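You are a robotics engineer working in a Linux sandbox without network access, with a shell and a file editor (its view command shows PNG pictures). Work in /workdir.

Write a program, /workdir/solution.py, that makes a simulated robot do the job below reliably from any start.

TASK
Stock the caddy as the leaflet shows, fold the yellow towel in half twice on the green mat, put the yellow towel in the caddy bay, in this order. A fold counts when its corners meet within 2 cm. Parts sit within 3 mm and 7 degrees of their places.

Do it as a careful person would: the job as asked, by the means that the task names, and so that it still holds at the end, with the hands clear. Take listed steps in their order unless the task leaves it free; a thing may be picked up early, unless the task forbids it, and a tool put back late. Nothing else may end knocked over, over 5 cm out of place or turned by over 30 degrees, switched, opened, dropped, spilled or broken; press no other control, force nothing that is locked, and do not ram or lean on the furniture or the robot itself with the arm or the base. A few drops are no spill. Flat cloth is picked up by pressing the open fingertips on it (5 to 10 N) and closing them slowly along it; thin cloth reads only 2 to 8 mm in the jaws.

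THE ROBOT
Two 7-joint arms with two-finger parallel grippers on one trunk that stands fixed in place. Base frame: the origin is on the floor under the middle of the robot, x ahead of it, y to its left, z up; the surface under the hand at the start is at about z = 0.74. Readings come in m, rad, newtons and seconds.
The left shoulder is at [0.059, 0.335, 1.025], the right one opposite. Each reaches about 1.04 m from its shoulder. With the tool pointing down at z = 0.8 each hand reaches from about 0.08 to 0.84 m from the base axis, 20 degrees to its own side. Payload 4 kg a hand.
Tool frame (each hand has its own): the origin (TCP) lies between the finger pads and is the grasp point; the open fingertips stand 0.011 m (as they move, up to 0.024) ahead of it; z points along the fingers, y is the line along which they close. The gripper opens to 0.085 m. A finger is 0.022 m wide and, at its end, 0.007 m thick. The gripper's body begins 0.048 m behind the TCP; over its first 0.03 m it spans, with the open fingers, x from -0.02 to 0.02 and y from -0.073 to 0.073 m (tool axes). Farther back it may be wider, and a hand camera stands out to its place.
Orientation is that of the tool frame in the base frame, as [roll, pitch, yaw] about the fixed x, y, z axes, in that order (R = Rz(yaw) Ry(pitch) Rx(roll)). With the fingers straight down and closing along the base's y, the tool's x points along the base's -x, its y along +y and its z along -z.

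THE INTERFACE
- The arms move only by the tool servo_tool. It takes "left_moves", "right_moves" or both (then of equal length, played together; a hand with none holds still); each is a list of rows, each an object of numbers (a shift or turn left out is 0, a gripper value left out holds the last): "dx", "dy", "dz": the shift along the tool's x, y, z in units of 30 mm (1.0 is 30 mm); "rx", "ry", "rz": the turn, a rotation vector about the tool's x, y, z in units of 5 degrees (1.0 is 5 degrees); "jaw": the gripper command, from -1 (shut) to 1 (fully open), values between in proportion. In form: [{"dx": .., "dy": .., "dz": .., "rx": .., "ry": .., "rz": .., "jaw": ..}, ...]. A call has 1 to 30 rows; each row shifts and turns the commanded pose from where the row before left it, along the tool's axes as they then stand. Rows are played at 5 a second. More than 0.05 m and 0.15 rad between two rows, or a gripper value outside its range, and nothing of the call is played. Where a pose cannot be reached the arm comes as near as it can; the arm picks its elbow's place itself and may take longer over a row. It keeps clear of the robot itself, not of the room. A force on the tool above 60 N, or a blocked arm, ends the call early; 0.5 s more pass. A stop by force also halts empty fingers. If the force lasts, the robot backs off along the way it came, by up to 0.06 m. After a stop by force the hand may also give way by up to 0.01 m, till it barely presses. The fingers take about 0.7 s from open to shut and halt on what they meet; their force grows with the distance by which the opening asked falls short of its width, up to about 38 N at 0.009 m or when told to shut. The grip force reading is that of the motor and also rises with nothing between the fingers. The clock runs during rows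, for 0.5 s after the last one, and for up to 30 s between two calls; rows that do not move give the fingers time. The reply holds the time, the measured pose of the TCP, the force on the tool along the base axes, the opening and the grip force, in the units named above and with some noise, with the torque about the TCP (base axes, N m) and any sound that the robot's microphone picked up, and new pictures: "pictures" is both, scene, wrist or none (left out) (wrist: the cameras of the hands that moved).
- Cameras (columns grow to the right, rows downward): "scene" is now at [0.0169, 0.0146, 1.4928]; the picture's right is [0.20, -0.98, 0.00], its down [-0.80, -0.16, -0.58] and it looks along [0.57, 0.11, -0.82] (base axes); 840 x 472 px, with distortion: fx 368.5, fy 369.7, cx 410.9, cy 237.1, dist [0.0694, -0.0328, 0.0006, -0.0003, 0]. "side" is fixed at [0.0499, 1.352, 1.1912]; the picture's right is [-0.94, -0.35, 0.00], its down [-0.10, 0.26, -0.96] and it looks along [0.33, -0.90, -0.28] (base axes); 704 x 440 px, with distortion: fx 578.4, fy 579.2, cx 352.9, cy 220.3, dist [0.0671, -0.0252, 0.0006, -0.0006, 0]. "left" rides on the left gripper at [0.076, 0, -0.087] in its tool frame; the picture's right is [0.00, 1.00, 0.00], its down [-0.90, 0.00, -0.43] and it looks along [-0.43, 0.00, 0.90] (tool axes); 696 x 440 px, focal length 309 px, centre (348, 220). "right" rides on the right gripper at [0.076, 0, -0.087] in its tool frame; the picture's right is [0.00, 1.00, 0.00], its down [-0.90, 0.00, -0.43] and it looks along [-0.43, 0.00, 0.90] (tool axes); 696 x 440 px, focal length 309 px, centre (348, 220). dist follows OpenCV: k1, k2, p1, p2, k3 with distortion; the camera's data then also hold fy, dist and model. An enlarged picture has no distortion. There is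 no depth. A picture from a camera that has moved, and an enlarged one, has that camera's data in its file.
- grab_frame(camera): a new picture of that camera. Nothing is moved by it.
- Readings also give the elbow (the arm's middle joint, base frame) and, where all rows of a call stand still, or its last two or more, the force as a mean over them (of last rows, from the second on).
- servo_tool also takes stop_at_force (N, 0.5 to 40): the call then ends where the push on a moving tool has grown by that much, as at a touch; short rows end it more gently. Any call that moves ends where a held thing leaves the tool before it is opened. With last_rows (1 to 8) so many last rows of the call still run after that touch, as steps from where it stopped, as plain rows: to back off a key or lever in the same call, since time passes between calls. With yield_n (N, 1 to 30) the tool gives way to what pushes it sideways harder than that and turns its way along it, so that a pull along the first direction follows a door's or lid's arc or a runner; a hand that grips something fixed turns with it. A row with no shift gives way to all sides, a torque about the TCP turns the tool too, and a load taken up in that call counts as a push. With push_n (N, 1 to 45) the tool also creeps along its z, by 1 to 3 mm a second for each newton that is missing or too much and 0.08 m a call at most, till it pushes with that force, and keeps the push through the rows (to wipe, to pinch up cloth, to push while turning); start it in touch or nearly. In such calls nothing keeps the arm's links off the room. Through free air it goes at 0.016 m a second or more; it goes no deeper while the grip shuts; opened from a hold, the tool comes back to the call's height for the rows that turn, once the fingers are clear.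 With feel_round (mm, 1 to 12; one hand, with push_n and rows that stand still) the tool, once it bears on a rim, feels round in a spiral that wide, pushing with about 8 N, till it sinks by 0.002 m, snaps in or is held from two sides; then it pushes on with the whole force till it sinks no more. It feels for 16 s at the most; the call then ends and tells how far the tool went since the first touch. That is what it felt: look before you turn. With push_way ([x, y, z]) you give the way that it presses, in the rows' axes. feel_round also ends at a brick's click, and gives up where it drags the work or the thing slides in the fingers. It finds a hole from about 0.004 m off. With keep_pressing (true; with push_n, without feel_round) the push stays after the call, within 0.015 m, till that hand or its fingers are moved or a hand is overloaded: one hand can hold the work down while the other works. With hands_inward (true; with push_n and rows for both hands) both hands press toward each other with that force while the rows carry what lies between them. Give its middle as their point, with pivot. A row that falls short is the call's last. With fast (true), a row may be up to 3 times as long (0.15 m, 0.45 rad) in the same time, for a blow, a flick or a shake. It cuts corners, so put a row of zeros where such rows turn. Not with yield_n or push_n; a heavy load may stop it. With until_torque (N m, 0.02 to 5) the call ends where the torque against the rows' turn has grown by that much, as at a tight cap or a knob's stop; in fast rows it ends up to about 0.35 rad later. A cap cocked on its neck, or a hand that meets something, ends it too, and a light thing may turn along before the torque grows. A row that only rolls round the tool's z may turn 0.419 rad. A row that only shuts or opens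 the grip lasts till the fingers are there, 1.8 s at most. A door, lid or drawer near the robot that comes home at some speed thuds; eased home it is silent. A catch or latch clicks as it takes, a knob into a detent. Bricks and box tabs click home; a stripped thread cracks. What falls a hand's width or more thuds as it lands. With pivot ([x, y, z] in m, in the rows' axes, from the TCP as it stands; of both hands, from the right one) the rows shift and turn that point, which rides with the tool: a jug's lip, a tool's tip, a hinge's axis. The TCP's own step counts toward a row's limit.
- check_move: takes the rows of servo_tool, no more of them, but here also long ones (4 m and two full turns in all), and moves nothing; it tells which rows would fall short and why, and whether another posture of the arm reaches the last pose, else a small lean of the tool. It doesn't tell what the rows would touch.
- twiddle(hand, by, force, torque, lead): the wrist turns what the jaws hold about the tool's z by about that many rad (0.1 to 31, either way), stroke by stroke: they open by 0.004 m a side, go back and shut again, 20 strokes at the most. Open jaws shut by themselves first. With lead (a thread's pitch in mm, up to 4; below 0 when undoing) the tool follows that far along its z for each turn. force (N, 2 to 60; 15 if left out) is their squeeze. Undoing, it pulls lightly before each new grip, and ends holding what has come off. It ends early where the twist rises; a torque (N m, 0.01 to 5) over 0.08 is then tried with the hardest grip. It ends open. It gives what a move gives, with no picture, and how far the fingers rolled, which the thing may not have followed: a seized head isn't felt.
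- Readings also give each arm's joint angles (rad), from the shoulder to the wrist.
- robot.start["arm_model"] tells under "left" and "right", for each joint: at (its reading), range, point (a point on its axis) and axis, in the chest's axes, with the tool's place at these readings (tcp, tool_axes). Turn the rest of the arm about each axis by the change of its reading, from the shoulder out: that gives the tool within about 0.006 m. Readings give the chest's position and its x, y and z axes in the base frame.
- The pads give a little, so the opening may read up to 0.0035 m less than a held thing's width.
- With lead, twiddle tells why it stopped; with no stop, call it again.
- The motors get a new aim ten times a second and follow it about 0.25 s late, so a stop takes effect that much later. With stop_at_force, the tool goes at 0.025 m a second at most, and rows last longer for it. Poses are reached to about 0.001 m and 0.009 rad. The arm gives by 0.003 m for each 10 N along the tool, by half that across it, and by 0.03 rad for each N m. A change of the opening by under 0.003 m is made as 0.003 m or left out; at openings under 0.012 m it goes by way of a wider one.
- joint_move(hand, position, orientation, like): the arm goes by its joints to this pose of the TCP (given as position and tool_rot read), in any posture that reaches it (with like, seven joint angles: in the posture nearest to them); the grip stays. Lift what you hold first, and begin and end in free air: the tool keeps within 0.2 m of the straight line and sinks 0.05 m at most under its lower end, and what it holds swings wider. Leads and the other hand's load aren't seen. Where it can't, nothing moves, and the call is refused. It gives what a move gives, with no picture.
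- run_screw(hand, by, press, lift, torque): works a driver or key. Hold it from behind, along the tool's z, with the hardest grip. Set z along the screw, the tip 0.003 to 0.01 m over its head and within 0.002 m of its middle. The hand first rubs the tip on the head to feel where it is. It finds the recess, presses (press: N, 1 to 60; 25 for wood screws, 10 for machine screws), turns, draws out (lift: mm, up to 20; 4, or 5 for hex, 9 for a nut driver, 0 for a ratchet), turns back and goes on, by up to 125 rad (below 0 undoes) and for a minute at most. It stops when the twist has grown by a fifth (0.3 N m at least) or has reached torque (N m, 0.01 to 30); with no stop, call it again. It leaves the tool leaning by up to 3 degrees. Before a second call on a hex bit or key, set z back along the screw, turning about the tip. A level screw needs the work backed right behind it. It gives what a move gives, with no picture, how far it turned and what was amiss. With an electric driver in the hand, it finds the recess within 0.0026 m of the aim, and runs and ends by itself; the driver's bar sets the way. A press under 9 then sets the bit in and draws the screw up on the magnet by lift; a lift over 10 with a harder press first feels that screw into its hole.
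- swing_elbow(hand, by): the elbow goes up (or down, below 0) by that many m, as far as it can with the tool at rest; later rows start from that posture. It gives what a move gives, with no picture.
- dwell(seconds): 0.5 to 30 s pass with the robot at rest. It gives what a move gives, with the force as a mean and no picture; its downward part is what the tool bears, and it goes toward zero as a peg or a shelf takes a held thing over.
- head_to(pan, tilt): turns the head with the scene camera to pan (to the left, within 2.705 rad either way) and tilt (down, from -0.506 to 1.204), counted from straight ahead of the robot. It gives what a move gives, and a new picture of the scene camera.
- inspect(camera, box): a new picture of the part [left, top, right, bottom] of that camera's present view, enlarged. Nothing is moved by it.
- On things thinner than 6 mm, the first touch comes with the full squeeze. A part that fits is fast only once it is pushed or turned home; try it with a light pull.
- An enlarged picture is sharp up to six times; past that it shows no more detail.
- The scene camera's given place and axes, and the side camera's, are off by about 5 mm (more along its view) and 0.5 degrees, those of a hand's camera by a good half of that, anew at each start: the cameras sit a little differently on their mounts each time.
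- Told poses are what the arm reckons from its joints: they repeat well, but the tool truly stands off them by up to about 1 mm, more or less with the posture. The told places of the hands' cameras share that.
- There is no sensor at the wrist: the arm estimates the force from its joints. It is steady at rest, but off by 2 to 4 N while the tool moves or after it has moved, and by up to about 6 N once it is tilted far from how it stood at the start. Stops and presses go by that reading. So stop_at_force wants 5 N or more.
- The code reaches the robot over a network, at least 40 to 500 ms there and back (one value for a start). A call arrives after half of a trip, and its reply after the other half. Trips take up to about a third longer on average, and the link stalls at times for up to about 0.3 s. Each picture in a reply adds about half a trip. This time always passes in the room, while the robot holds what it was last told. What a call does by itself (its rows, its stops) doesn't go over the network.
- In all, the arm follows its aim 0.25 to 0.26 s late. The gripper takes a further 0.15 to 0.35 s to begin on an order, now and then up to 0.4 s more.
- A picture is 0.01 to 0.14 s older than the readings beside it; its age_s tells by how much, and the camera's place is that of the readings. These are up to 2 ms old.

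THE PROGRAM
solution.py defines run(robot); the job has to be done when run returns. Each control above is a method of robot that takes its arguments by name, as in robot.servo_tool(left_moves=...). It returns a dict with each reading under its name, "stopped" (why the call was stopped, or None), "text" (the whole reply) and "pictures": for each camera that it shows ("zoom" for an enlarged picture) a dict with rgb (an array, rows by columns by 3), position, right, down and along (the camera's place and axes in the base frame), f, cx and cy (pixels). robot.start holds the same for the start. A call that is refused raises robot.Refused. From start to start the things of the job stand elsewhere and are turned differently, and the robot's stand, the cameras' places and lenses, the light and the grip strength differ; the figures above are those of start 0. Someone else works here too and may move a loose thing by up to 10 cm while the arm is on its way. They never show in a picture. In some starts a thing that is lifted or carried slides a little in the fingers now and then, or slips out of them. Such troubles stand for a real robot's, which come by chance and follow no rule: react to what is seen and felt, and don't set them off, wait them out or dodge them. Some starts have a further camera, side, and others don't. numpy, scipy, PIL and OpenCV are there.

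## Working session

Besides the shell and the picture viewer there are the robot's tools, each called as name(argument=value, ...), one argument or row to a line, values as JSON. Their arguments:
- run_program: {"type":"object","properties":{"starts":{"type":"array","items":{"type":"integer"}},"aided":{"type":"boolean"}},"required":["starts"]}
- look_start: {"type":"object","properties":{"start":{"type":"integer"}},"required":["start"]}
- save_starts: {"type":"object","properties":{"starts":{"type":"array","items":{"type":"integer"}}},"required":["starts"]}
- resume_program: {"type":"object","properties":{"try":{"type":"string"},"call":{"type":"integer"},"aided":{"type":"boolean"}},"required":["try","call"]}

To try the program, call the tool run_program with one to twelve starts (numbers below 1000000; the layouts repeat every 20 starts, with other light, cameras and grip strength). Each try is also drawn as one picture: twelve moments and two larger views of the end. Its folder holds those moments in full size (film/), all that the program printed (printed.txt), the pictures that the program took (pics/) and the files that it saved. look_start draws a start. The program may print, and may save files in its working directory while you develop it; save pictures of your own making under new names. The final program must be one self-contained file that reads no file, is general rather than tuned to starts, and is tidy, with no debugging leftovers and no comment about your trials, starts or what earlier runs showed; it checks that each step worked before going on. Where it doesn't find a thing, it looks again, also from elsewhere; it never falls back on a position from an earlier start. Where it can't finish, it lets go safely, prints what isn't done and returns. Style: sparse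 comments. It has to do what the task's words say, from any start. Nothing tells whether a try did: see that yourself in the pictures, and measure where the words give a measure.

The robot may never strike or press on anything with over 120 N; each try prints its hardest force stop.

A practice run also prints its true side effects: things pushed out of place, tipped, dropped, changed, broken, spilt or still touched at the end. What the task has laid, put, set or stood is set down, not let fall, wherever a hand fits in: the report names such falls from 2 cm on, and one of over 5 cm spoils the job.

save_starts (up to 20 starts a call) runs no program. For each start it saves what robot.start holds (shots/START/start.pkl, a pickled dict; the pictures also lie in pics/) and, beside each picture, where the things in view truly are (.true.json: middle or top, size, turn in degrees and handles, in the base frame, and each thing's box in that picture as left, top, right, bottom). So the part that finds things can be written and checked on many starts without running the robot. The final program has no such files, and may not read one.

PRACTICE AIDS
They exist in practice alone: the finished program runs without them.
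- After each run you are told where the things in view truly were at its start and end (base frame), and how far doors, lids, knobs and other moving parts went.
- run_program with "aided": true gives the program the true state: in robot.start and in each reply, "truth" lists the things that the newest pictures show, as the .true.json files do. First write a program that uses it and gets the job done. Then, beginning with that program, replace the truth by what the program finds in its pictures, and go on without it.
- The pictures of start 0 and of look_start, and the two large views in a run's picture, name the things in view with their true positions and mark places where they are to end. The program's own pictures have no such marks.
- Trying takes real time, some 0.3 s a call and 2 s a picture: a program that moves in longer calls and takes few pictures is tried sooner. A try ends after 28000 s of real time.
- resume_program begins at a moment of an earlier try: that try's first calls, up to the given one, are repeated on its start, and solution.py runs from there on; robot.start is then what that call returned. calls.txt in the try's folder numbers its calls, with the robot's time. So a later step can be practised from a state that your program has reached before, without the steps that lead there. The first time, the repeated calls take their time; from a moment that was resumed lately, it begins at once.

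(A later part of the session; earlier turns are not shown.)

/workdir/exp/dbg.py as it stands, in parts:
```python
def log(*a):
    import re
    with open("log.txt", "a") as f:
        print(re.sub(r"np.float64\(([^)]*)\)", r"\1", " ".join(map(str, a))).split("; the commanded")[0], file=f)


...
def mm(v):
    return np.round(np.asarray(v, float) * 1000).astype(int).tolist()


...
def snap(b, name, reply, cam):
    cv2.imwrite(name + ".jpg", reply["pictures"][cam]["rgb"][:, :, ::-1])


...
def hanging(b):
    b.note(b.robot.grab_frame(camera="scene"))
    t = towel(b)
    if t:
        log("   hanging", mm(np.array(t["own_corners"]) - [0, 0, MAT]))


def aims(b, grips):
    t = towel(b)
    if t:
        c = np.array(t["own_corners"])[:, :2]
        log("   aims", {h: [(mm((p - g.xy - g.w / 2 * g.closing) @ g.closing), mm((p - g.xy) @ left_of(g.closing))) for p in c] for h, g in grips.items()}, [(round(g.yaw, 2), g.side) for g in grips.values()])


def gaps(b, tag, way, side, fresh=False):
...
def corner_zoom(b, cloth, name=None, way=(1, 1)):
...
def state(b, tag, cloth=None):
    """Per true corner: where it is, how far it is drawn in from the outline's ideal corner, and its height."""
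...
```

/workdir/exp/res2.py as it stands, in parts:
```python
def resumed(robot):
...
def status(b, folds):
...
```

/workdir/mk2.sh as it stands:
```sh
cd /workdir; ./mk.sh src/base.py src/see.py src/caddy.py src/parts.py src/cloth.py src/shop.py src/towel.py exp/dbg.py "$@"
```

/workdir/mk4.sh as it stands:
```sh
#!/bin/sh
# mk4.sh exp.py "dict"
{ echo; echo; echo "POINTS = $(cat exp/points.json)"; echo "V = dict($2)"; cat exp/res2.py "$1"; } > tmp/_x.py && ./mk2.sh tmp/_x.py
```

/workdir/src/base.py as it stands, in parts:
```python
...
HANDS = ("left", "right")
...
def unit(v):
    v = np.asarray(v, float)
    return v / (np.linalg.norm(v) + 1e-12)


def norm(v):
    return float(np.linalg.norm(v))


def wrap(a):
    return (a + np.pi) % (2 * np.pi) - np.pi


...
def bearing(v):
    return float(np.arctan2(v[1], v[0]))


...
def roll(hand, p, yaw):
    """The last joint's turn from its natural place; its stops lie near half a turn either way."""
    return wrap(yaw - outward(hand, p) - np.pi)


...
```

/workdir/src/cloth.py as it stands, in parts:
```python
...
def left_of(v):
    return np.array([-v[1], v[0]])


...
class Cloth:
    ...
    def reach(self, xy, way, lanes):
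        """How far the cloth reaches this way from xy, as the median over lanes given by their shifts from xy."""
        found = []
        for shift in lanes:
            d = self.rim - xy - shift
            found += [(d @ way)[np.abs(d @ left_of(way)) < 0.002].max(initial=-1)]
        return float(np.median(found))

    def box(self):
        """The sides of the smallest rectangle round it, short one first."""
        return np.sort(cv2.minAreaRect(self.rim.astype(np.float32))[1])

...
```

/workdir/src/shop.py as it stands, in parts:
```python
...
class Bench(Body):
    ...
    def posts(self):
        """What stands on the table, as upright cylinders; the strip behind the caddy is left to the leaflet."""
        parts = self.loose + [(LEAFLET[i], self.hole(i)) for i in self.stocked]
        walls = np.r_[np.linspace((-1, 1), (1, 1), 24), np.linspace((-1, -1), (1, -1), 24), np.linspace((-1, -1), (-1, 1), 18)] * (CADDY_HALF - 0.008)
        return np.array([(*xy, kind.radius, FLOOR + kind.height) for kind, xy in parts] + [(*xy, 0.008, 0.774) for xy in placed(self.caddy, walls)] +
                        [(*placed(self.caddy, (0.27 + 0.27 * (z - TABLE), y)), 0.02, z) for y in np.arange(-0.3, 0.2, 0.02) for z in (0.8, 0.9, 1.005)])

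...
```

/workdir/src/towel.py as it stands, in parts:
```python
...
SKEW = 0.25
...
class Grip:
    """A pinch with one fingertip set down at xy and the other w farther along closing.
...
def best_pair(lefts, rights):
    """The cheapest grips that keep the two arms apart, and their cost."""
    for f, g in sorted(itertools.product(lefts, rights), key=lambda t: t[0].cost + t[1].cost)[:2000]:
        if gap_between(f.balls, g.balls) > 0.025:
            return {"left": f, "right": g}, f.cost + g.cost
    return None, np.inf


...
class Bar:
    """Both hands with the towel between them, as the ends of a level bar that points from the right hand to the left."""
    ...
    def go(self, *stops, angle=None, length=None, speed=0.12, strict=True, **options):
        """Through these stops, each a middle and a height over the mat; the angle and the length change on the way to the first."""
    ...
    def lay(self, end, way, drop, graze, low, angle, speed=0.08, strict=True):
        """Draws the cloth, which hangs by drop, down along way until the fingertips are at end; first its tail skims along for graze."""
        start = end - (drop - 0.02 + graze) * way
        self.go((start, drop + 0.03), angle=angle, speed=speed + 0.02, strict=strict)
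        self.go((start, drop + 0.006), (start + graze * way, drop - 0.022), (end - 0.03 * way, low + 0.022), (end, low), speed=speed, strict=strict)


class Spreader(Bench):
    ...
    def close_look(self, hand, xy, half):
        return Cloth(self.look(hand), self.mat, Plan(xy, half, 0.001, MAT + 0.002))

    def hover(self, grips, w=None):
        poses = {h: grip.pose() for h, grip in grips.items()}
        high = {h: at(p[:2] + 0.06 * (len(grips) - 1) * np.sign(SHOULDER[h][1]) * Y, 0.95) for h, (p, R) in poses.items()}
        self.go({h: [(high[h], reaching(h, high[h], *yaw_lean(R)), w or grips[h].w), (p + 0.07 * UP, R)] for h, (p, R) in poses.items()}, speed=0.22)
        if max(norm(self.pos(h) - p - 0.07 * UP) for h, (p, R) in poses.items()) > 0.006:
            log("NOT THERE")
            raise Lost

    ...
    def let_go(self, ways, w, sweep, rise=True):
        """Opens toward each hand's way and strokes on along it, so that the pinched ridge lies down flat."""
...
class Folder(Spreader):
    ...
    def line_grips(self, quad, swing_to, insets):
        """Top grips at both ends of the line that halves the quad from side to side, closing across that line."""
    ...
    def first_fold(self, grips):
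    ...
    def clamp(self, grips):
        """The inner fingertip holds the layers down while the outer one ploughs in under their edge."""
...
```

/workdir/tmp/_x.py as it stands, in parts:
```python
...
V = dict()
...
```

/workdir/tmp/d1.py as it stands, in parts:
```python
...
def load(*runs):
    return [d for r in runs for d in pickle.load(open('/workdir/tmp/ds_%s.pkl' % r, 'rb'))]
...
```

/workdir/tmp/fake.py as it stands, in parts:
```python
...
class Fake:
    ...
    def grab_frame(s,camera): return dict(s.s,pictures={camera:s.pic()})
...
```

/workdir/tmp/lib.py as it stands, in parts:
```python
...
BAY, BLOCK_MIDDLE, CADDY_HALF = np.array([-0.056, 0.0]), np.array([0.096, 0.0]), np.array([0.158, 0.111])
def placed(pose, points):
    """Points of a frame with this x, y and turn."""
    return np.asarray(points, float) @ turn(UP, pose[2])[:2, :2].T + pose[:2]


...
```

```bash
cd /workdir; cat src/shop.py src/see.py; cat exp/res2.py exp/r1.py mk.sh
```

```text
class Unfinished(Exception):
    pass


class Bench(Body):
    """The robot at the table: where things stand, and moves that keep clear of them."""

    def __init__(self, robot):
        super().__init__(robot)
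        self.mount = {h: np.zeros(6) for h in HANDS}
        self.caddy = None
        self.loose, self.stocked = [], []

    def look(self, hand):
        return View(self.note(self.robot.grab_frame(camera=hand))["pictures"][hand]).corrected(self.mount[hand])

    def hole(self, i):
        return placed(self.caddy, HOLES[i, :2])

    def posts(self):
        """What stands on the table, as upright cylinders; the strip behind the caddy is left to the leaflet."""
        parts = self.loose + [(LEAFLET[i], self.hole(i)) for i in self.stocked]
        walls = np.r_[np.linspace((-1, 1), (1, 1), 24), np.linspace((-1, -1), (1, -1), 24), np.linspace((-1, -1), (-1, 1), 18)] * (CADDY_HALF - 0.008)
        return np.array([(*xy, kind.radius, FLOOR + kind.height) for kind, xy in parts] + [(*xy, 0.008, 0.774) for xy in placed(self.caddy, walls)] +
                        [(*placed(self.caddy, (0.27 + 0.27 * (z - TABLE), y)), 0.02, z) for y in np.arange(-0.3, 0.2, 0.02) for z in (0.8, 0.9, 1.005)])

    def route(self, hand, p, R, w, load=None):
        """Waypoints up, across and down to a pose, as low as the things on the table allow; load is the radius and the drop of a held part."""
        posts, ends = self.posts(), ((self.pos(hand), self.rot(hand)), (p, R))
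        for z in np.arange(min(q[2] for q, _ in ends), 1.2, 0.015):
            tops = [(q, S) if z <= q[2] else (at(q, z), reaching(hand, at(q, z), *yaw_lean(S))) for q, S in ends]
            line = np.linspace(*(unwound(hand, *top) for top in tops), 24)[1:-1]
            balls = np.concatenate([hand_balls(q[:3], down(q[3], q[4:]), max(w, self.width(hand))) for q in line])
            if gap_to_posts(balls, posts) > 0.015 and (not load or gap_to_posts(np.c_[line[:, :2], line[:, 2] - load[1], np.zeros(len(line))], posts + [0, 0, load[0] + 0.01, 0]) > 0.015):
                break
        return [tops[0], (*tops[1], None if load else w), (p, R)]

    def fly(self, hand, p, R, w, speed=0.24):
        self.go({hand: self.route(hand, p, R, w)}, speed)
        return norm(self.pos(hand) - p) < 0.004

    def park(self, hand):
        p = at(self.caddy[:2] + (-0.05, 0.42), 1.05) if hand == "left" else np.array([0.42, self.caddy[1] - 0.25, 1.05])
        self.fly(hand, p, reaching(hand, p, outward(hand, p) + np.pi), MAX_OPEN)

    def scene_views(self):
        """Pictures of the table from the head, turned more and more ways."""
        yield View(self.note(self.robot.grab_frame(camera="scene"))["pictures"]["scene"])
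        aside = {h: at((0.35, 1.5 * SHOULDER[h][1]), 1.12) for h in HANDS}
        self.go({h: [self.leaning(h, at(self.pos(h), 1.12)), (p, reaching(h, p, outward(h, p) + np.pi))] for h, p in aside.items()})
        for pan in (0.0, -0.5, 0.5):
            yield View(self.note(self.robot.head_to(pan=pan, tilt=0.95))["pictures"]["scene"])

    def find_caddy(self):
        for view in self.scene_views():
            self.caddy, match = caddy_guess(view)
            if match > 0.7:
                return
        raise Unfinished("the caddy was not found")

    def calibrate(self, hand):
        """Looks at the caddy's empty holes from several sides, which places both the caddy and the hand's camera."""
        self.park(HANDS[hand == "left"])
        for attempt in range(3):
            block, views = at(placed(self.caddy, BLOCK_MIDDLE), BLOCK), []
            for yaw, distance in ((-1.5, 0.13), (0, 0.2), (1.5, 0.13), (-0.7, 0.16), (0.7, 0.16))[:3 + 2 * attempt]:
                self.fly(hand, *eye_pose(hand, block, outward(hand, block) + np.pi + yaw, distance), MAX_OPEN)
                views.append(self.look(hand))
            fit = mount_error(views, self.caddy)
            if fit:
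                self.mount[hand], self.caddy = fit
                return
            self.park(hand)
            self.find_caddy()
        raise Unfinished("the caddy's holes were not found")


class Stocker(Bench):
    """Moves the parts into the caddy with the right hand."""

    def parts_view(self):
        return PartsView(self.look("right"), placed(self.caddy, (0.04, -0.23)), self.width("right"))

    def survey_parts(self):
        wanted = [kind for i, kind in enumerate(LEAFLET) if i not in self.stocked]
        views = []
        for y in (-0.235, -0.17, -0.3):
            for x in (0.16, 0.02, -0.13):
                self.fly("right", *eye_pose("right", at(placed(self.caddy, (x, y)), 0.8), np.pi / 2, 0.31, 0.0), MAX_OPEN)
                views.append(self.parts_view())
            self.loose = find_parts(views, wanted, placed(self.caddy, (0.03, -0.21)), self.caddy)
            if len(self.loose) == len(wanted):
                break
        plugs = [xy for kind, xy in self.loose if kind is PLUG]
        if len(plugs) == 2:
            self.rack_turn = bearing(plugs[0] - plugs[1])

    def plan_grip(self, i, xy):
        """The hand's orientation at the part and at its hole, such that both are in reach and clear of the other things."""
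        kind, posts = LEAFLET[i], self.posts()

        def ways(p, w, lean, yaws):
            for yaw in yaws:
                R = down(yaw, -lean * heading(yaw))
                if abs(roll("right", p, yaw)) < 2.5 and in_reach("right", p, R, 0.02) and in_reach("right", p + 0.06 * UP, R, 0.01):
                    gap = min(gap_to_posts(hand_balls(p - s * R[:, 2], R, w), posts[(posts[:, 3] > 0.78)]) for s in (0, 0.03, 0.06))
                    yield 0.05 * abs(roll("right", p, yaw)) + 100 * max(0, 0.015 - gap), yaw, R

        # The leaflet shows the plugs' flats along the caddy's sides.
        twist = self.caddy[2] - self.rack_turn if kind is PLUG else 0.0
        yaws, options = np.radians(np.arange(0, 360, 10)), []
        for lean in (0, 0.1, -0.1, 0.2, -0.2, 0.3, -0.3, 0.4, -0.4, 0.5, 0.6):
            if options and min(o[0] for o in options) < abs(lean):
                break
            takes = ways(at(xy, kind.foot + kind.grip), kind.freed + 0.008, lean, yaws)
            puts = list(ways(at(self.hole(i), FLOOR + kind.grip), kind.freed, lean, yaws + twist))
            options += [(a[0] + b[0] + abs(lean) + 0.02 * abs(a[1] - b[1]), a[2], b[2]) for a in takes for b in puts
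                        if kind is not PLUG or abs(wrap(6 * (b[1] - a[1] - twist))) < 0.1]
        if not options:
            raise Unfinished("the " + kind.name + " is out of reach")
        return min(options, key=lambda o: o[0])[1:]

    def holds_part(self, kind):
        return abs(self.width("right") - kind.held) < 0.004

    def back_off(self, kind):
        p, R = self.pos("right"), self.rot("right")
        self.move("right", w=kind.freed)
        self.move("right", p - max(0.065, kind.height - kind.grip + 0.045) * R[:, 2], speed=0.1)

    def take(self, kind, xy, R):
        above = at(xy, kind.foot + kind.height)
        self.fly("right", *eye_pose("right", above, yaw_lean(R)[0], 0.09, 0.07), 0.07)
        views = [self.parts_view()]
        xy, match = pinpoint(views, kind, xy)
        log("   top", kind.name, mm(xy), "%.2f" % match)
        w = kind.freed + 0.008
        self.fly("right", at(xy, kind.foot + kind.grip) - 0.075 * R[:, 2], R, max(w, 0.05), speed=0.15)
        views.append(self.parts_view())
        xy, match = pinpoint(views, kind, xy)
        last = likeness(views[1:], kind, xy[None], 0.0015)[0]
        log("   near", (1000 * xy).round(1), "%.2f %.2f" % (match, last))
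        if match < 0.07 or last < 0.03:
            return False
        p = at(xy, kind.foot + kind.grip)
        self.go({"right": [(p - 0.06 * R[:, 2], R, w), (None,), (p,)]}, speed=0.1)
        if norm(self.pos("right") - p) < 0.003:
            self.move("right", w=0.0)
        log("   shut", self.width("right"), self.force("right"), mm(self.pos("right") - p))
        if not self.holds_part(kind):
            self.back_off(kind)
            return False
        self.move("right", p + 0.035 * UP, speed=0.08)
        return self.holds_part(kind)

    def sight_hole(self, i):
        """Updates the caddy's pose from the holes that the right hand's camera sees; False if they aren't there."""
        empty = [j for j in range(len(HOLES)) if j not in self.stocked]
        found = find_holes(self.look("right"), self.caddy, empty, 0.008)
        log("   holes", {j: (1000 * (xy - self.hole(j))).round(1).tolist() for j, xy in found.items()})
        if found:
            self.caddy = fitted(self.caddy, found)
        return bool(found)

    def put(self, i, R):
        kind = LEAFLET[i]
        self.go({"right": self.route("right", at(self.hole(i), BLOCK + 0.018 + kind.grip), R, kind.held, (kind.radius, kind.grip))}, speed=0.15)
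        if not self.holds_part(kind):
            return False
        self.sight_hole(i)
        seated = lambda: self.pos("right")[2] - kind.grip < FLOOR + 0.013
        for _ in range(3):
            self.move("right", at(self.hole(i), BLOCK + 0.014 + kind.grip), R, speed=0.05)
            self.move("right", at(self.hole(i), FLOOR - 0.002 + kind.grip), speed=0.025, stop_at_force=7)
            log("   in", mm(self.pos("right") - at(self.hole(i), FLOOR + kind.grip)), self.force("right"), self.width("right"))
            if not self.holds_part(kind):
                return False
            if not seated():
                self.play({"right": [{"jaw": -1}] * 3}, push_n=8, feel_round=5, push_way=(R.T @ -UP).tolist())
                log("   felt", mm(self.pos("right") - at(self.hole(i), FLOOR + kind.grip)))
            if seated():
                self.back_off(kind)
                return True
            self.move("right", self.pos("right") + 0.015 * UP, speed=0.05)
            self.sight_hole(i)
        raise Unfinished("the " + kind.name + " would not go into its hole")

    def stands_in_hole(self, i):
        """Looks whether the part is in its hole, and takes the caddy's place from it."""
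        kind = copy.copy(LEAFLET[i])
        kind.foot = FLOOR
        view = self.parts_view()
        xy, match = pinpoint([view], kind, self.hole(i))
        log("   stands", (1000 * (xy - self.hole(i))).round(1), "%.2f" % match)
        return match > 0.03

    def stock_part(self, i):
        kind = LEAFLET[i]
        for _ in range(5):
            places = [j for j, (k, _) in enumerate(self.loose) if k is kind]
            if places:
                xy = self.loose.pop(places[0])[1]
                take, put = self.plan_grip(i, xy)
                self.loose.append((kind, xy))
                log("==", i, kind.name, self.state["clock"], [np.degrees([yaw_lean(R)[0], norm(yaw_lean(R)[1])]).round().tolist() for R in (take, put)])
                taken = self.take(kind, xy, take)
                if taken:
                    self.loose.pop()
                if taken and self.put(i, put) and self.stands_in_hole(i):
                    self.stocked.append(i)
                    return
            self.survey_parts()
        raise Unfinished("the " + kind.name + " is not in the caddy")

    def stock(self):
        self.rack_turn = np.pi / 2
        self.survey_parts()
        log("loose", [(k.name[:4], mm(xy)) for k, xy in self.loose])
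        for i in range(len(LEAFLET)):
            self.stock_part(i)


class Plan:
    """A level grid of points round a centre; rows run along x and columns along y."""

    def __init__(self, centre, half, step, z):
        self.n = 2 * int(half / step) + 1
        self.step, self.z = step, z
        self.origin = np.asarray(centre[:2], float) - step * (self.n // 2)
        i, j = np.mgrid[:self.n, :self.n]
        self.points = np.dstack([self.origin[0] + step * i, self.origin[1] + step * j, np.full(i.shape, z)])

    def xy(self, cols_rows):
        return self.origin + self.step * np.asarray(cols_rows, float)[..., ::-1]

    def cell(self, xy):
        return ((np.asarray(xy, float)[..., :2] - self.origin) / self.step)[..., ::-1]

    def fill(self, polygon):
        mask = np.zeros((self.n, self.n), np.uint8)
        cv2.fillPoly(mask, [np.round(16 * self.cell(polygon)).astype(np.int32)], 1, shift=4)
        return mask > 0


def disc(r):
    return cv2.getStructuringElement(cv2.MORPH_ELLIPSE, (2 * r + 1, 2 * r + 1))


def opened(mask, r):
    return cv2.morphologyEx(mask.astype(np.uint8), cv2.MORPH_OPEN, disc(r)) > 0


def closed(mask, r):
    return cv2.morphologyEx(mask.astype(np.uint8), cv2.MORPH_CLOSE, disc(r)) > 0


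def grown(mask, r):
    return (cv2.dilate if r > 0 else cv2.erode)(mask.astype(np.uint8), disc(abs(r))) > 0


def largest(mask):
    labels, n = ndimage.label(mask)
    return labels == 1 + np.argmax(np.bincount(labels.ravel())[1:]) if n else mask


def outline(mask):
    contours = cv2.findContours(mask.astype(np.uint8), cv2.RETR_EXTERNAL, cv2.CHAIN_APPROX_NONE)[0]
    return max(contours, key=len)[:, 0].astype(float)


def chroma(rgb, blur=1.0):
    """Log ratios red over green and green over blue, and the brightness."""
    f = cv2.GaussianBlur(rgb.astype(np.float32), (0, 0), blur) + 4
    return np.log(f[..., 0] / f[..., 1]), np.log(f[..., 1] / f[..., 2]), f.mean(-1)


def resumed(robot):
    b = Folder(robot)
    key = min(POINTS, key=lambda k: abs(POINTS[k][0] - robot.start["clock"]))
    m, c, mat = POINTS[key][1]
    b.key = key
    b.mount, b.caddy, b.mat = {h: np.array(x) for h, x in zip(HANDS, m)}, np.array(c), np.array(mat)
    log("cal", m, c, mat)
    log("from", key)
    b.stocked = list(range(8))
    b.dice, b.let_go_at, b.round, b.laid, b.ironed, b.flips = np.random.default_rng(0), [], 0, X, [], 0
    for h in HANDS:
        if b.width(h) < 0.012:
            b.jaw[h] = -1.0
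    return b


def status(b, folds):
    cloth = b.survey_towel()
    short, stray = cloth.flaws()
    t = towel(b)
    log("===", b.round, b.state["clock"], "folds", folds, "area %.2f" % (cloth.area / AREA), "box", mm(cloth.box()), "short", mm(np.minimum(short, 1)), "stray", mm(stray), t["lies_open"], mm(t["own_corners"]))
    drawing("it%02d" % b.round, b.view, cloth)
    b.round += 1
    return cloth


def bay_picture(b):
    bay = at(placed(b.caddy, BAY), FLOOR)
    b.park("right")
    b.fly("left", *eye_pose("left", bay, outward("left", bay) + np.pi, 0.2, 0.0), MAX_OPEN)
    cv2.imwrite("it99.jpg", b.look("left").sample(Plan(bay, 0.19, 0.001, 0.75).points)[::-1, ::-1, ::-1])
    gaps(b, "end", X, Y)


def run(robot):
    b = Stocker(robot)
    b.find_caddy()
    for h in HANDS:
        b.calibrate(h)
        log("cal", h, mm(b.caddy), (1000 * b.mount[h]).round(1))
    b.stock()
    b.park("right")
    b.note(robot.grab_frame(camera="scene"))
    report(b)
#!/bin/bash
cat "$@" > /workdir/solution.py
python3 -m py_compile /workdir/solution.py
```

```bash
cd /workdir; cat src/caddy.py src/parts.py; nproc; ls runs | tail -15
```

```text
TABLE, MAT, FLOOR, BLOCK = 0.74, 0.742, 0.744, 0.770
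BORE_TOP = BLOCK - 0.003
HOLES = np.array([[127.0, 82.3, 18.4], [127.0, 23.1, 18.4], [127.0, -38.0, 21.4], [127.0, -90.2, 6.9],
                  [65.7, 78.4, 16.4], [65.7, 20.3, 13.8], [65.7, -32.0, 7.3], [65.7, -82.1, 7.3]]) / 1000
BAY, BLOCK_MIDDLE, CADDY_HALF = np.array([-0.056, 0.0]), np.array([0.096, 0.0]), np.array([0.158, 0.111])


def placed(pose, points):
    """Points of a frame with this x, y and turn."""
    return np.asarray(points, float) @ turn(UP, pose[2])[:2, :2].T + pose[:2]


def local(pose, xy):
    return (xy - pose[:2]) @ turn(UP, pose[2])[:2, :2]


def ring(n):
    return heading(np.arange(n) * 2 * np.pi / n).T


def caddy_guess(view):
    """The caddy's pose from its red bay and dark holes, and how well they match."""
    plan = Plan((0.55, -0.1), 0.5, 0.004, 0.76)
    rg, gb, light = chroma(view.sample(plan.points), 0.6)
    red = np.clip((rg - gb - 0.2) / 0.3, 0, 1) * (light > 15)
    model = Plan((0, 0), 0.22, plan.step, 0)
    best = (-1.0,)
    for angle in np.radians(np.arange(-40, 41, 4)):
        box = lambda x0, x1, y: model.fill(placed([0, 0, angle], [(x0, -y), (x1, -y), (x1, y), (x0, y)])).astype(np.float32)
        bay, rest = box(-0.152, 0.03, 0.105), box(-0.18, 0.15, 0.135) - box(-0.158, 0.04, 0.111)
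        score = cv2.filter2D(red, -1, bay / bay.sum() - rest / rest.sum(), borderType=cv2.BORDER_CONSTANT)
        best = max(best, (float(score.max()), *plan.points.reshape(-1, 3)[score.argmax(), :2], angle))
    return np.array(best[1:]), best[0]


def bore(view, light, centre, radius, reach=0.003):
    """The middle of the dark bore near this place, and the share of its rim that was seen."""
    dirs, steps = ring(48), np.arange(-reach - 0.001, reach + 0.00101, 0.0002)
    xy = centre + dirs[:, None] * (radius + steps)[:, None]
    rise = ndimage.gaussian_filter1d(view.sample(np.dstack([xy, np.full(xy.shape[:2], BORE_TOP)]), light), 2.5, order=1)[:, 5:-5]
    edge, strength = steps[5:-5][rise.argmax(1)], rise.max(1)
    weight = clear = np.clip(strength / 0.012, 0, 1) ** 2
    design = np.c_[dirs, np.ones(len(dirs))]
    for scale in (0.002, 0.001, 0.0006, 0.0005):
        fit = np.linalg.solve(design.T * weight @ design + np.diag([0.01, 0.01, 1.0]), design.T * weight @ edge)
        weight = clear / (1 + ((edge - design @ fit) / scale) ** 4)
    return centre + fit[:2], float(weight.mean())


def find_holes(view, pose, empty, reach=0.015, sway=0.0):
    """The middles of those empty holes that show clearly, by their numbers."""
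    light = np.log(view.rgb[..., :2].astype(np.float32).mean(-1) + 8)
    plan = Plan(placed(pose, BLOCK_MIDDLE), 0.13 + reach, 0.001, BORE_TOP)
    level = cv2.GaussianBlur(view.sample(plan.points, light), (0, 0), 1.2)
    slopes = [np.tanh(s / 0.04) for s in np.gradient(level)]
    model, dirs, best = Plan((0, 0), 0.125, plan.step, 0), ring(60), (-1e9,)
    for angle in pose[2] + np.arange(-sway, sway + 0.001, 0.025):
        kernels = np.zeros((2, model.n, model.n), np.float32)
        for x, y, r in HOLES[empty]:
            cols, rows = np.round(model.cell(placed([0, 0, angle], (x, y) - BLOCK_MIDDLE) + r * dirs)).astype(int).T
            kernels[:, rows, cols] = dirs.T
        score = sum(cv2.filter2D(s, -1, k) for s, k in zip(slopes, kernels))[130:-130, 130:-130]
        best = max(best, (float(score.max()), *plan.points[130:-130, 130:-130].reshape(-1, 3)[score.argmax(), :2], angle))
    found = {}
    for i in empty:
        centre = placed(np.array(best[1:]), HOLES[i, :2] - BLOCK_MIDDLE)
        for span in (0.004, 0.002):
            centre, seen = bore(view, light, centre, HOLES[i, 2], span)
        if seen > 0.6:
            found[i] = centre
    return found


def fitted(pose, found):
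    """The caddy's pose through the holes that were found; with few of them it keeps its turn."""
    holes, seen = HOLES[list(found), :2], np.array(list(found.values()))
    misfit = lambda q: np.r_[(placed(q, holes) - seen).ravel(), 0.012 * (q[2] - pose[2])]
    return least_squares(misfit, pose, loss="soft_l1", f_scale=0.001).x


def mount_error(views, pose):
    """How a hand's camera really sits, as a shift and a turn in its own axes, from several views of the holes."""
    seen = []
    for view in views:
        found = find_holes(view, pose, range(len(HOLES)), 0.025, 0.08)
        if len(found) >= 4:
            seen.append((view, list(found), view.project([at(xy, BORE_TOP) for xy in found.values()])))
    if len(seen) < 3:
        return None

    def misfit(q):
        parts = [(v.corrected(q[:6]).project(np.c_[placed(q[6:], HOLES[i, :2]), np.full(len(i), BORE_TOP)]) - px).ravel() for v, i, px in seen]
        return np.concatenate(parts + [1.5 * q[:6] / [0.002, 0.002, 0.004, 0.003, 0.003, 0.003]])

    q = least_squares(misfit, np.r_[np.zeros(6), pose], x_scale=0.001, loss="soft_l1", f_scale=1.5).x
    return q[:6], q[6:]


# Colours as log(R/G), log(G/B) and log brightness, each less that of the table's wood, and the spread of the brightness.
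BLACK, WHITE, CHROME, STEEL = (-0.14, -0.33, -0.75, 0.35), (-0.19, -0.35, 0.25, 0.3), (0.04, -0.08, -0.45, 0.35), (-0.12, -0.28, 0.1, 0.6)
BLUE, NAVY, YELLOW, RED = (-0.62, -0.9, -0.5, 0.4), (-0.15, -0.55, -0.6, 0.4), (0.02, 1.05, -0.05, 0.4), (0.7, 0.25, -0.75, 0.4)
GREEN, LABEL, HOLLOW = (-0.8, 0.15, -0.42, 0.4), (-0.25, -0.08, -0.2, 0.4), (0.0, -0.1, -1.4, 0.35)


class Kind:
    """A round part: the height of its foot and of the grip, and its profile from the foot up as height, radius (mm) and colour."""

    def __init__(self, name, foot, grip, *profile):
        self.name, self.foot, self.grip = name, foot, grip
        self.z, self.r = (np.array([p[k] for p in profile]) / 1000 for k in (0, 1))
        self.colours = [p[2] for p in profile[1:]]
        self.height, self.radius = self.z.max(), self.r.max()
        self.held = 2 * self.radius_at(grip - 0.003)
        self.freed = max(self.held, 2 * self.r[self.z > grip].max()) + 0.01

    def radius_at(self, z):
        return np.interp(z, self.z, self.r, left=0, right=0)

    def shows(self, points, slope):
        """Which of its points are not hidden by the part itself, seen from x at this slope."""
        s = np.arange(0.001, 0.14, 0.002)
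        ray = points[:, None] + s[:, None] * [np.cos(slope), 0, np.sin(slope)]
        return (np.hypot(ray[..., 0], ray[..., 1]) > self.radius_at(ray[..., 2]) - 0.0003).all(1)

    @functools.cache
    def looks(self, slope):
        """Points of the skin with their colours, and of the edges with their normals, as seen from x at this slope."""
        skin, edges = [], []
        for z0, z1, r0, r1, colour in zip(self.z, self.z[1:], self.r, self.r[1:], self.colours):
            if colour:
                for d in ring(8):
                    facing = unit([d[0] * (z1 - z0), d[1] * (z1 - z0), r0 - r1]) @ [np.cos(slope), 0, np.sin(slope)]
                    skin.append((*d * (r0 + r1) / 2, (z0 + z1) / 2, *colour, facing - 0.15))
            edges += [(0, s * self.radius_at(z), z, 0, s, 0) for z in np.arange(z0 + 0.003, z1, 0.006 / max(np.cos(slope), 0.1)) for s in (-1, 1)]
            edges += [(*d * r0, z0, *d, 0) for d in ring(6 + 2 * int(r0 / 0.0025))]
        skin, edges = np.array(skin), np.array(edges)
        return skin[self.shows(skin[:, :3], slope) & (skin[:, 7] > 0)], edges[self.shows(edges[:, :3], slope)]


OIL = Kind("oil bottle", TABLE, 0.062, (0, 18), (22, 18, NAVY), (63, 18, NAVY), (70, 18, BLUE), (85, 10, BLUE), (85, 12.7, None), (98, 12.7, BLACK), (98, 0, BLACK))
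STABILIZER = Kind("stabilizer bottle", TABLE, 0.072, (0, 21), (25, 21, YELLOW), (75, 21, None), (81, 21, YELLOW), (98, 10, YELLOW), (98, 12.7, None),
                  (112, 12.5, BLACK), (112, 0, BLACK))
JAR = Kind("grease jar", TABLE, 0.056, (0, 16), (16, 16, STEEL), (46, 16, LABEL), (46, 17, None), (57.5, 16.7, GREEN), (58, 0, GREEN))
SOCKET = Kind("plug socket", TABLE, 0.058, (0, 13.5), (59, 13.5, CHROME), (63, 11.3, None), (63, 4.7, STEEL), (63, 1.5, HOLLOW), (63, 0, HOLLOW))
GAUGE = Kind("tire gauge", FLOOR, 0.086, (25, 6), (60, 6, RED), (97, 6, RED), (110, 8, CHROME), (117, 9, CHROME), (127, 5, None), (127, 0, STEEL))
PLUG = Kind("spark plug", FLOOR, 0.072, (28, 11), (40, 11, None), (46, 7, None), (62, 6, WHITE), (77, 6, WHITE), (78, 3, WHITE), (86, 3, None), (86, 0, STEEL))
LEAFLET = (OIL, OIL, STABILIZER, GAUGE, JAR, SOCKET, PLUG, PLUG)


class PartsView:
    """A hand camera's picture, made ready for matching the parts' looks."""

    def __init__(self, view, wood_at, opening=MAX_OPEN):
        self.view = view
        rg, gb, light = chroma(view.rgb, 0.7)
        colour = np.dstack([rg, gb, np.log(light)])
        rows, cols = np.indices(light.shape)
        self.free = ((rows < 255) | (rows < 390) & (np.abs(cols - 348) < 1200 * opening)).astype(np.float32)
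        table = Plan(wood_at, 0.16, 0.005, TABLE).points
        wood = view.sample(table, colour)[view.sample(table, self.free) > 0.9]
        wood = wood[(np.abs(wood[:, :2] - (0.33, 0.42)) < 0.2).all(1)]
        colour -= np.median(wood, 0) if len(wood) > 50 else (0.33, 0.42, 4.8)
        colour[..., :2] *= np.clip((colour[..., 2:] + 1.8) / 0.7, 0, 1)
        self.image = np.dstack([np.maximum(colour, -1.4), self.free])

    def match(self, kind, xy, slack):
        """For a part standing at each xy: how well its colours and its edges show, and how much of it is in view."""
        toward = self.view.pos[:2] - xy
        far = np.linalg.norm(toward, axis=1)
        slopes = np.round(np.arctan2(self.view.pos[2] - kind.foot - 0.8 * kind.height, far), 1)
        u = (toward + 1e-9) / (far[:, None] + 1e-9)
        out = np.zeros((3, len(xy)))
        for slope in np.unique(slopes[slopes > 0.3]):
            i = np.flatnonzero(slopes == slope)

            def sample(p):
                level = xy[i, None] + u[i, None] * p[:, :1] + u[i, None, ::-1] * [-1, 1] * p[:, 1:2]
                return self.view.sample(np.dstack([level, np.tile(kind.foot + p[:, 2], (len(i), 1))]), self.image)

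            skin, edges = kind.looks(slope)
            seen = sample(skin)
            unlike = (((seen[..., :2] - skin[:, 3:5]) / 0.2) ** 2).sum(-1) + ((seen[..., 2] - skin[:, 5]) / skin[:, 6]) ** 2
            inner, outer = (sample(edges[:, :3] + s * slack * edges[:, 3:]) for s in (-1, 1))
            step = np.tanh(np.linalg.norm((inner - outer)[..., :3], axis=-1) / 0.35) * (inner[..., 3] * outer[..., 3] > 0.99)
            weight = seen[..., 3] * skin[:, 7] / skin[:, 7].sum()
            out[:, i] = (weight * np.minimum(unlike, 10)).sum(1), step.mean(1), weight.sum(1)
        return out


def likeness(views, kind, xy, slack):
    unlike, edges, seen = sum(v.match(kind, xy, slack) for v in views)
    return np.exp(-(unlike + 2) / (seen + 0.2) / 2) * edges / (seen + 0.2)


def pinpoint(views, kind, xy):
    """Where the part near xy stands exactly, and how well it matches."""
    for half, step, slack in ((0.005, 0.001, 0.0015), (0.0015, 0.00025, 0.0008)):
        grid = Plan(xy, half, step, 0).points[..., :2]
        flat = grid.reshape(-1, 2)
        score = sum(v.match(kind, flat, slack)[1] for v in views) if step < 0.001 else likeness(views, kind, flat, slack)
        xy = flat[ndimage.gaussian_filter(score.reshape(grid.shape[:2]), 0.8, mode="nearest").argmax()]
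    return xy, float(likeness(views, kind, xy[None], 0.0015)[0])


def find_parts(views, kinds, centre, caddy):
    """The likeliest places of these parts outside the caddy, as pairs of kind and place."""
    plan = Plan(centre, 0.3, 0.0025, 0)
    xy = plan.points.reshape(-1, 3)[:, :2]
    keep = (np.abs(local(caddy, xy)) > CADDY_HALF + 0.005).any(1) & (np.abs(xy[:, 1] - centre[1]) < 0.2)
    peaks = []
    for kind in set(kinds):
        score = np.zeros((plan.n, plan.n))
        score.flat[keep] = likeness(views, kind, xy[keep], 0.002)
        peaks += [(score.flat[i], kind, xy[i]) for i in np.flatnonzero((score == ndimage.maximum_filter(score, 15)) & (score > 0.08))]
    found = []
    for _, kind, xy in sorted(peaks, key=lambda p: -p[0]):
        if sum(k is kind for k, _ in found) < kinds.count(kind) and all(norm(xy - q) > kind.radius + k.radius - 0.003 for k, q in found):
            found.append((kind, pinpoint(views, kind, xy)[0]))
    return found
2
066_start5
067_start7
068_start7
069_start0
069_start1
069_start10
069_start11
069_start2
069_start3
069_start4
069_start5
069_start6
069_start7
069_start8
069_start9
```

```bash
cd /workdir; grep -h "centre\|toe moved" runs/069_start*/log.txt | head -70; python3 - <<'E'
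import json,glob
f=sorted(glob.glob('shots/0/pics/*scene*.true.json'))[0]
for t in json.load(open(f)) if isinstance(json.load(open(f)),list) else json.load(open(f)).get('things',[]):
    if 'towel' in t['name']: print(t)
E
cat runs/068_start7/log.txt | cut -c1-250
```

```text
   centre left moved [7, -1] edge 326
   centre right moved [5, 1] edge 322
   centre left moved [3, 0] edge 328
   centre right moved [5, 0] edge 330
   centre left moved [1, -26] edge 305
   centre right moved [-3, 3] edge 296
   centre left moved [7, 0] edge 300
   centre right moved [5, -1] edge 293
   centre left moved [6, 0] edge 322
   centre right moved [1, 0] edge 332
   centre left moved [0, 0] edge 290
   centre right moved [2, 0] edge 291
   centre left moved [1, -26] edge 335
   centre right moved [0, 3] edge 327
   centre left moved [-5, 1] edge 299
   centre right moved [0, -3] edge 293
   centre left moved [-2, -25] edge 333
   centre right moved [-1, 5] edge 330
   centre left moved [8, 1] edge 279
   centre right moved [1, 0] edge 297
   centre left moved [0, -25] edge 337
   centre right moved [-1, 2] edge 332
   centre left moved [-5, 1] edge 331
   centre right moved [1, 4] edge 321
   centre left moved [0, -25] edge 304
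   centre right moved [2, 3] edge 297
   centre left moved [7, 0] edge 322
   centre right moved [5, 3] edge 329
   centre left moved [1, -24] edge 304
   centre right moved [4, 3] edge 302
   toe moved [7, -1]
   toe moved [7, 4]
   centre left moved [-1, 1] edge 293
   centre right moved [-3, -1] edge 296
   centre left moved [0, -23] edge 330
   centre right moved [-1, 0] edge 329
   centre left moved [3, 1] edge 296
   centre right moved [1, -1] edge 298
   centre left moved [-2, -24] edge 333
   centre right moved [-1, -1] edge 331
   toe moved [1, 0]
   toe moved [2, 1]
   centre left moved [3, 0] edge 329
   centre right moved [1, 2] edge 329
   centre left moved [-3, -25] edge 307
   centre right moved [0, 3] edge 295
   centre left moved [3, 1] edge 328
   centre right moved [1, 1] edge 329
   centre left moved [-1, -24] edge 306
   centre right moved [0, 2] edge 295
   toe moved [3, -1]
   toe moved [5, 1]
   centre left moved [5, 0] edge 334
   centre right moved [9, 1] edge 323
   centre left moved [-1, -25] edge 303
   centre right moved [0, 2] edge 299
   centre left moved [-4, 0] edge 301
   centre right moved [-10, 2] edge 298
   centre left moved [-2, -25] edge 331
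   centre right moved [-2, 3] edge 325
   centre left moved [11, -1] edge 286
   centre right moved [7, 2] edge 287
   centre left moved [2, 0] edge 332
   centre right moved [5, 1] edge 325
   centre left moved [3, -25] edge 306
   centre right moved [3, 3] edge 298
   centre left moved [2, -27] edge 291
   centre right moved [1, 5] edge 263
   centre left moved [-7, 1] edge 295
   centre right moved [17, 1] edge 289
{'name': 'yellow towel', 'centre': [0.635, 0.331, 0.764], 'corners': [[0.602, 0.24, 0.759], [0.67, 0.251, 0.765], [0.716, 0.407, 0.769], [0.606, 0.43, 0.758]], 'top_z': 0.795, 'own_corners': [[0.618, 0.339, 0.743], [0.616, 0.234, 0.75], [0.602, 0.24, 0.759], [0.692, 0.39, 0.743]], 'lies_open': 0.24, 'box': [302, 167, 378, 216]}
cal [[0.00047, -0.00307, 0.00279, 0.00025, -4e-05, -7e-05], [-0.00021, 0.00065, 0.00094, 0.0, -0.0003, -0.0001]] [0.4749, -0.0097, -0.0009] [0.5029, 0.3423]
from 065_start7:74
=== 0 161.2 folds 0 area 1.01 box [296, 338] short [1, 6, 2, 8] stray 12 0.96 [[619, 498, 743], [648, 210, 743], [329, 191, 755], [300, 476, 745]]
  *  1.01 [296, 338] stray 12 nr2 r12 z13 s2 | fr1 r11 z1 s8 | fl0 r6 z1 s1 | nl3 r2 z3 s6
   centre left moved [-2, 0] edge 324
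   centre right moved [-12, 2] edge 330
   aims {'left': [(159, 11), (151, -278), (-168, -256), (-160, 31)], 'right': [(170, 260), (161, -29), (-158, -7), (-150, 280)]} [(-1.44, 0.0), (-1.44, -0.05)]
   down [1.9, 2.5] [3.9, 4.2] [0.0, -0.05]
   pinched [0.0028, 0.0021]
   hanging [[618, 515, 29], [332, 471, 27], [323, 481, 35], [612, 533, 27]]
   gaps fold1 [((0, 3), [-2, -3, 4]), ((1, 2), [0, 2, 7])]
   dragged [(3.3, 3.8), (3.0, 3.7)]
   gaps rolled [((0, 3), [7, -1, 4]), ((1, 2), [11, 2, 7])]
=== 1 204.0 folds 1 area 0.54 box [173, 305] short [7, 9, 1, 2] stray 7 0.51 [[650, 400, 743], [361, 327, 747], [366, 317, 754], [651, 393, 747]]
   centre left moved [-1, -26] edge 300
   centre right moved [-3, 3] edge 297
   aims {'left': [(147, -13), (-151, -11), (-149, -22), (146, -20)], 'right': [(149, 146), (-149, 148), (-147, 138), (148, 139)]} [(-1.31, 0.0), (-1.31, -0.2)]
   down [2.0, 3.5] [6.3, 5.0] [0.0, -0.2]
   pinched [0.0064, 0.0044]
   hanging [[491, 419, 25], [490, 430, 27], [485, 438, 32], [489, 400, 34]]
   gaps fold2 max 17 [(0, [0, 0, 4]), (3, [11, 1, 4]), (1, [-1, 1, 11]), (2, [0, -2, 17])]
=== 2 243.9 folds 2 area 0.28 box [161, 171] short [7, 5, 3, 4] stray 4 0.26 [[495, 335, 746], [496, 336, 753], [493, 335, 759], [496, 324, 746]]
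   clamp [(3.13, 0.05), (3.13, -0.2)]
   toe moved [4, -3]
   toe moved [5, 0]
   pinched [0.0044, 0.0032]
   hanging [[491, 182, 3], [490, 182, 10], [491, 171, 19], [493, 172, 4]]
   gaps bay max 17 [(3, [0, 0, 7]), (0, [-9, -1, 8]), (1, [-9, -3, 15]), (2, [2, -1, 21])]
   gaps end max 17 [(3, [0, 0, 7]), (0, [-1, 9, 8]), (1, [-3, 9, 15]), (2, [-1, -2, 21])]
```

```bash
cd /workdir; cp src/towel.py towel_v069.py.bak; cat > exp/s2.py <<'E'


def plough_fold(self, cloth):
    quad = cloth.quad()
    a, b, c, d = max((np.roll(quad, k, 0) for k in range(4)), key=lambda q: unit(q[0] + q[1] - q[2] - q[3])[1])
    along = unit(a + b - c - d)
    swing = wrap(-bearing(along))
    lanes = np.outer(np.linspace(-0.008, 0.008, 3), left_of(along))
    ways = []
    for h, xy, out, w in zip(HANDS, ((a + b) / 2, (c + d) / 2), (along, -along), V.get("w", (0.037, 0.033))):
        xy = xy + V.get("shift", 0.0075) * left_of(along)
        ways.append(Grip(xy + out * (cloth.reach(xy, out, lanes) + 0.007), -out, w, 0.1).ways(h, self.posts(), swing))
    grips, _ = best_pair(*ways)
    log("   plough", [(round(g.yaw, 2), g.side) for g in grips.values()])
    self.hover(grips)
    for h, g in grips.items():
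        close = self.close_look(h, g.xy, 0.08)
        toe = g.xy - g.closing * (close.reach(g.xy, -g.closing, lanes) + 0.007)
        log("   toe moved", mm((toe - g.xy) @ g.closing))
        if norm(toe - g.xy) < 0.012:
            g.xy = toe
    aims(self, grips)
    self.clamp(grips)
    bar, drop = Bar(self), cloth.box()[1] / 2 - 0.017
    end = np.array([placed(self.caddy, BAY)[0] - 0.004, self.mat[1] - 0.14])
    bar.go((bar.middle, drop + 0.03), speed=0.1)
    hanging(self)
    snap(self, "hang%02d" % self.round, self.robot.grab_frame(camera="scene"), "scene")
    bar.lay(end, -Y, drop, 0.1, 0.011, 0.0)
    gaps(self, "laid", -Y, X, True)
    self.let_go({"left": X, "right": -X}, 0.02, V.get("sweep", 0.02))
    gaps(self, "fold2", -Y, X, True)


def run(robot):
    b = resumed(robot)
    cloth = status(b, 0)
    state(b, "", cloth)
    b.first_fold(b.line_grips(cloth.quad(), SKEW, (0.021, 0.021)))
    cloth = status(b, 1)
    plough_fold(b, cloth)
    cloth = status(b, 2)
    corner_zoom(b, cloth)
    corner_zoom(b, cloth, "cy02", (-1, 1))
E
./mk4.sh exp/s2.py "shift=0.0075" && echo ok; cat exp/points.json | cut -c1-600
```

```text
ok
{"065_start5:69": [145.1, [[[0.00065, 0.00082, -0.00441, -0.00102, 0.00061, 0.00021], [0.00024, 0.00306, 0.00093, -0.00098, 0.00025, 9e-05]], [0.4752, -0.2095, 0.0008], [0.5032, 0.1345]]], "065_start7:74": [160.2, [[[0.00047, -0.00307, 0.00279, 0.00025, -4e-05, -7e-05], [-0.00021, 0.00065, 0.00094, 0.0, -0.0003, -0.0001]], [0.4749, -0.0097, -0.0009], [0.5029, 0.3423]]], "065_start10:129": [273.6, [[[-0.00029, -0.003, 0.0023, 0.00103, -0.00015, -5e-05], [0.00169, 0.00067, -0.00491, -0.00036, 0.00038, 2e-05]], [0.4252, -0.0608, -0.0002], [0.4532, 0.2912]]], "065_start11:101": [218.6, [[[-0.00097
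```

resume_program(
  try="065_start7",
  call=74,
  aided=true,
)

```text
start 7: the program ran to its end; ended at 244 s after 42 calls; force stops 0; side effects: none; picture: runs/070_start7/film.png
truly, at the start (base frame, m): mix oil bottle middle [0.442, -0.335, 0.789], turned -63.0 degrees; mix oil bottle middle [0.577, -0.186, 0.789], turned -117.0 degrees; fuel stabilizer bottle middle [0.526, -0.339, 0.796], turned -91.0 degrees; grease jar middle [0.51, -0.231, 0.769], turned -170.0 degrees; plug socket middle [0.308, -0.17, 0.771], turned 0.0 degrees; long spark plug middle [0.36, -0.182, 0.787], turned 0.0 degrees; long spark plug middle [0.36, -0.23, 0.787], turned 0.0 degrees; tire gauge middle [0.36, -0.278, 0.808], turned 0.0 degrees; yellow towel middle [0.529, 0.277, 0.76], its own corners [[0.533, 0.291, 0.743], [0.453, 0.226, 0.746], [0.455, 0.21, 0.757], [0.662, 0.313, 0.744]], 28% lying open; green mat top [0.5, 0.335, 0.742], turned -90.0 degrees; caddy bay top [0.419, -0.01, 0.744], turned -90.0 degrees; tractor caddy middle [0.475, -0.01, 0.757], turned -90.0 degrees; leaflet middle [0.828, -0.079, 0.873], turned -98.0 degrees
truly, at the end (base frame, m): mix oil bottle middle [0.442, -0.335, 0.789], turned -63.0 degrees; mix oil bottle middle [0.577, -0.186, 0.789], turned -117.0 degrees; fuel stabilizer bottle middle [0.526, -0.339, 0.796], turned -91.0 degrees; grease jar middle [0.51, -0.231, 0.769], turned -170.0 degrees; plug socket middle [0.308, -0.17, 0.771], turned 0.0 degrees; long spark plug middle [0.36, -0.182, 0.787], turned 0.0 degrees; long spark plug middle [0.36, -0.23, 0.787], turned 0.0 degrees; tire gauge middle [0.36, -0.278, 0.808], turned 0.0 degrees; yellow towel middle [0.405, 0.257, 0.751], its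 own corners [[0.468, 0.352, 0.743], [0.459, 0.347, 0.749], [0.46, 0.336, 0.758], [0.486, 0.27, 0.743]], 27% lying open; green mat top [0.5, 0.335, 0.742], turned -90.0 degrees; caddy bay top [0.419, -0.01, 0.744], turned -90.0 degrees; tractor caddy middle [0.475, -0.01, 0.757], turned -90.0 degrees; leaflet middle [0.828, -0.079, 0.873], turned -98.0 degrees
```

```bash
cd /workdir; cut -c1-260 runs/070_start7/log.txt; ls runs/070_start7 runs/070_start7/pics runs/070_start7/film; cat > tmp/mo.py <<'E'
import sys,cv2,numpy as np
cols=int(sys.argv[1]); w=int(sys.argv[2]); ims=[cv2.imread(f) for f in sys.argv[3:]]
ims=[cv2.resize(i,(w,int(w*i.shape[0]/i.shape[1])),interpolation=cv2.INTER_AREA) for i in ims if i is not None]
h=max(i.shape[0] for i in ims)
ims=[np.pad(i,((0,h-i.shape[0]),(0,0),(0,0))) for i in ims]
while len(ims)%cols: ims.append(np.zeros_like(ims[0]))
cv2.imwrite('/workdir/tmp/m.png',np.vstack([np.hstack(ims[k:k+cols]) for k in range(0,len(ims),cols)]))
E
cd runs/070_start7; python3 ../../tmp/mo.py 3 520 it01.jpg zc02.jpg hang02.jpg it02.jpg cz03.jpg cy02.jpg
```

```text
cal [[0.00047, -0.00307, 0.00279, 0.00025, -4e-05, -7e-05], [-0.00021, 0.00065, 0.00094, 0.0, -0.0003, -0.0001]] [0.4749, -0.0097, -0.0009] [0.5029, 0.3423]
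from 065_start7:74
=== 0 161.2 folds 0 area 1.01 box [296, 338] short [1, 6, 2, 8] stray 12 0.96 [[619, 498, 743], [648, 210, 743], [329, 191, 755], [300, 476, 745]]
  *  1.01 [296, 338] stray 12 nr2 r12 z13 s2 | fr1 r11 z1 s8 | fl0 r6 z1 s1 | nl3 r2 z3 s6
   centre left moved [-1, 0] edge 323
   centre right moved [-12, 1] edge 331
   aims {'left': [(159, 11), (151, -278), (-168, -256), (-160, 31)], 'right': [(169, 260), (161, -29), (-158, -7), (-150, 280)]} [(-1.44, 0.0), (-1.44, -0.05)]
   down [1.8, 2.4] [5.1, 4.9] [0.0, -0.05]
   pinched [0.0021, 0.0021]
   gaps fold1 [((0, 3), [0, -2, 4]), ((1, 2), [0, 1, 7])]
   dragged [(3.2, 5.0), (3.0, 4.0)]
   gaps rolled [((0, 3), [8, 1, 4]), ((1, 2), [3, 4, 7])]
=== 1 203.1 folds 1 area 0.54 box [173, 306] short [9, 9, 1, 1] stray 7 0.51 [[650, 400, 743], [362, 325, 747], [367, 323, 754], [653, 392, 747]]
   plough [(-2.89, 0.0), (0.25, 0.05)]
   toe moved 1
   toe moved 2
   aims {'left': [(-5, 152), (-4, -146), (0, -142), (3, 153)], 'right': [(147, -152), (145, 146), (142, 142), (139, -153)]} [(-2.89, 0.0), (0.25, 0.05)]
   pinched [0.0021, 0.0021]
   hanging [[496, 347, 29], [476, 344, 42], [469, 349, 55], [539, 361, 52]]
   gaps laid max 83 [(0, [0, 0, 1]), (3, [81, 17, 2]), (1, [5, -9, 7]), (2, [14, -8, 15])]
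   gaps fold2 max 84 [(0, [0, 0, 1]), (3, [82, 18, 1]), (1, [5, -9, 7]), (2, [16, -8, 16])]
=== 2 243.7 folds 2 area 0.29 box [170, 178] short [7, 8, 1, 18] stray 12 0.27 [[468, 352, 743], [459, 347, 749], [460, 336, 758], [486, 270, 743]]
runs/070_start7:
calls.txt
cy02.jpg
cy02.pkl
cz03.jpg
cz03.pkl
film
film.png
hang02.jpg
it00.jpg
it01.jpg
it02.jpg
log.txt
pics
printed.txt
solution.py
zc02.jpg

runs/070_start7/film:
00_157s.png
01_166s.png
02_176s.png
03_189s.png
04_193s.png
05_201s.png
06_224s.png
07_224s.png
08_224s.png
09_234s.png
10_240s.png
11_244s.png

runs/070_start7/pics:
099_left.json
099_left.png
102_left.json
102_left.png
103_right.json
103_right.png
114_scene.json
114_scene.png
119_scene.json
119_scene.png
121_left.json
121_left.png
123_left.json
123_left.png
124_right.json
124_right.png
129_zoom.json
129_zoom.png
132_scene.json
132_scene.png
133_scene.json
133_scene.png
136_scene.json
136_scene.png
140_scene.json
140_scene.png
142_left.json
142_left.png
143_zoom.json
143_zoom.png
144_zoom.json
144_zoom.png
```

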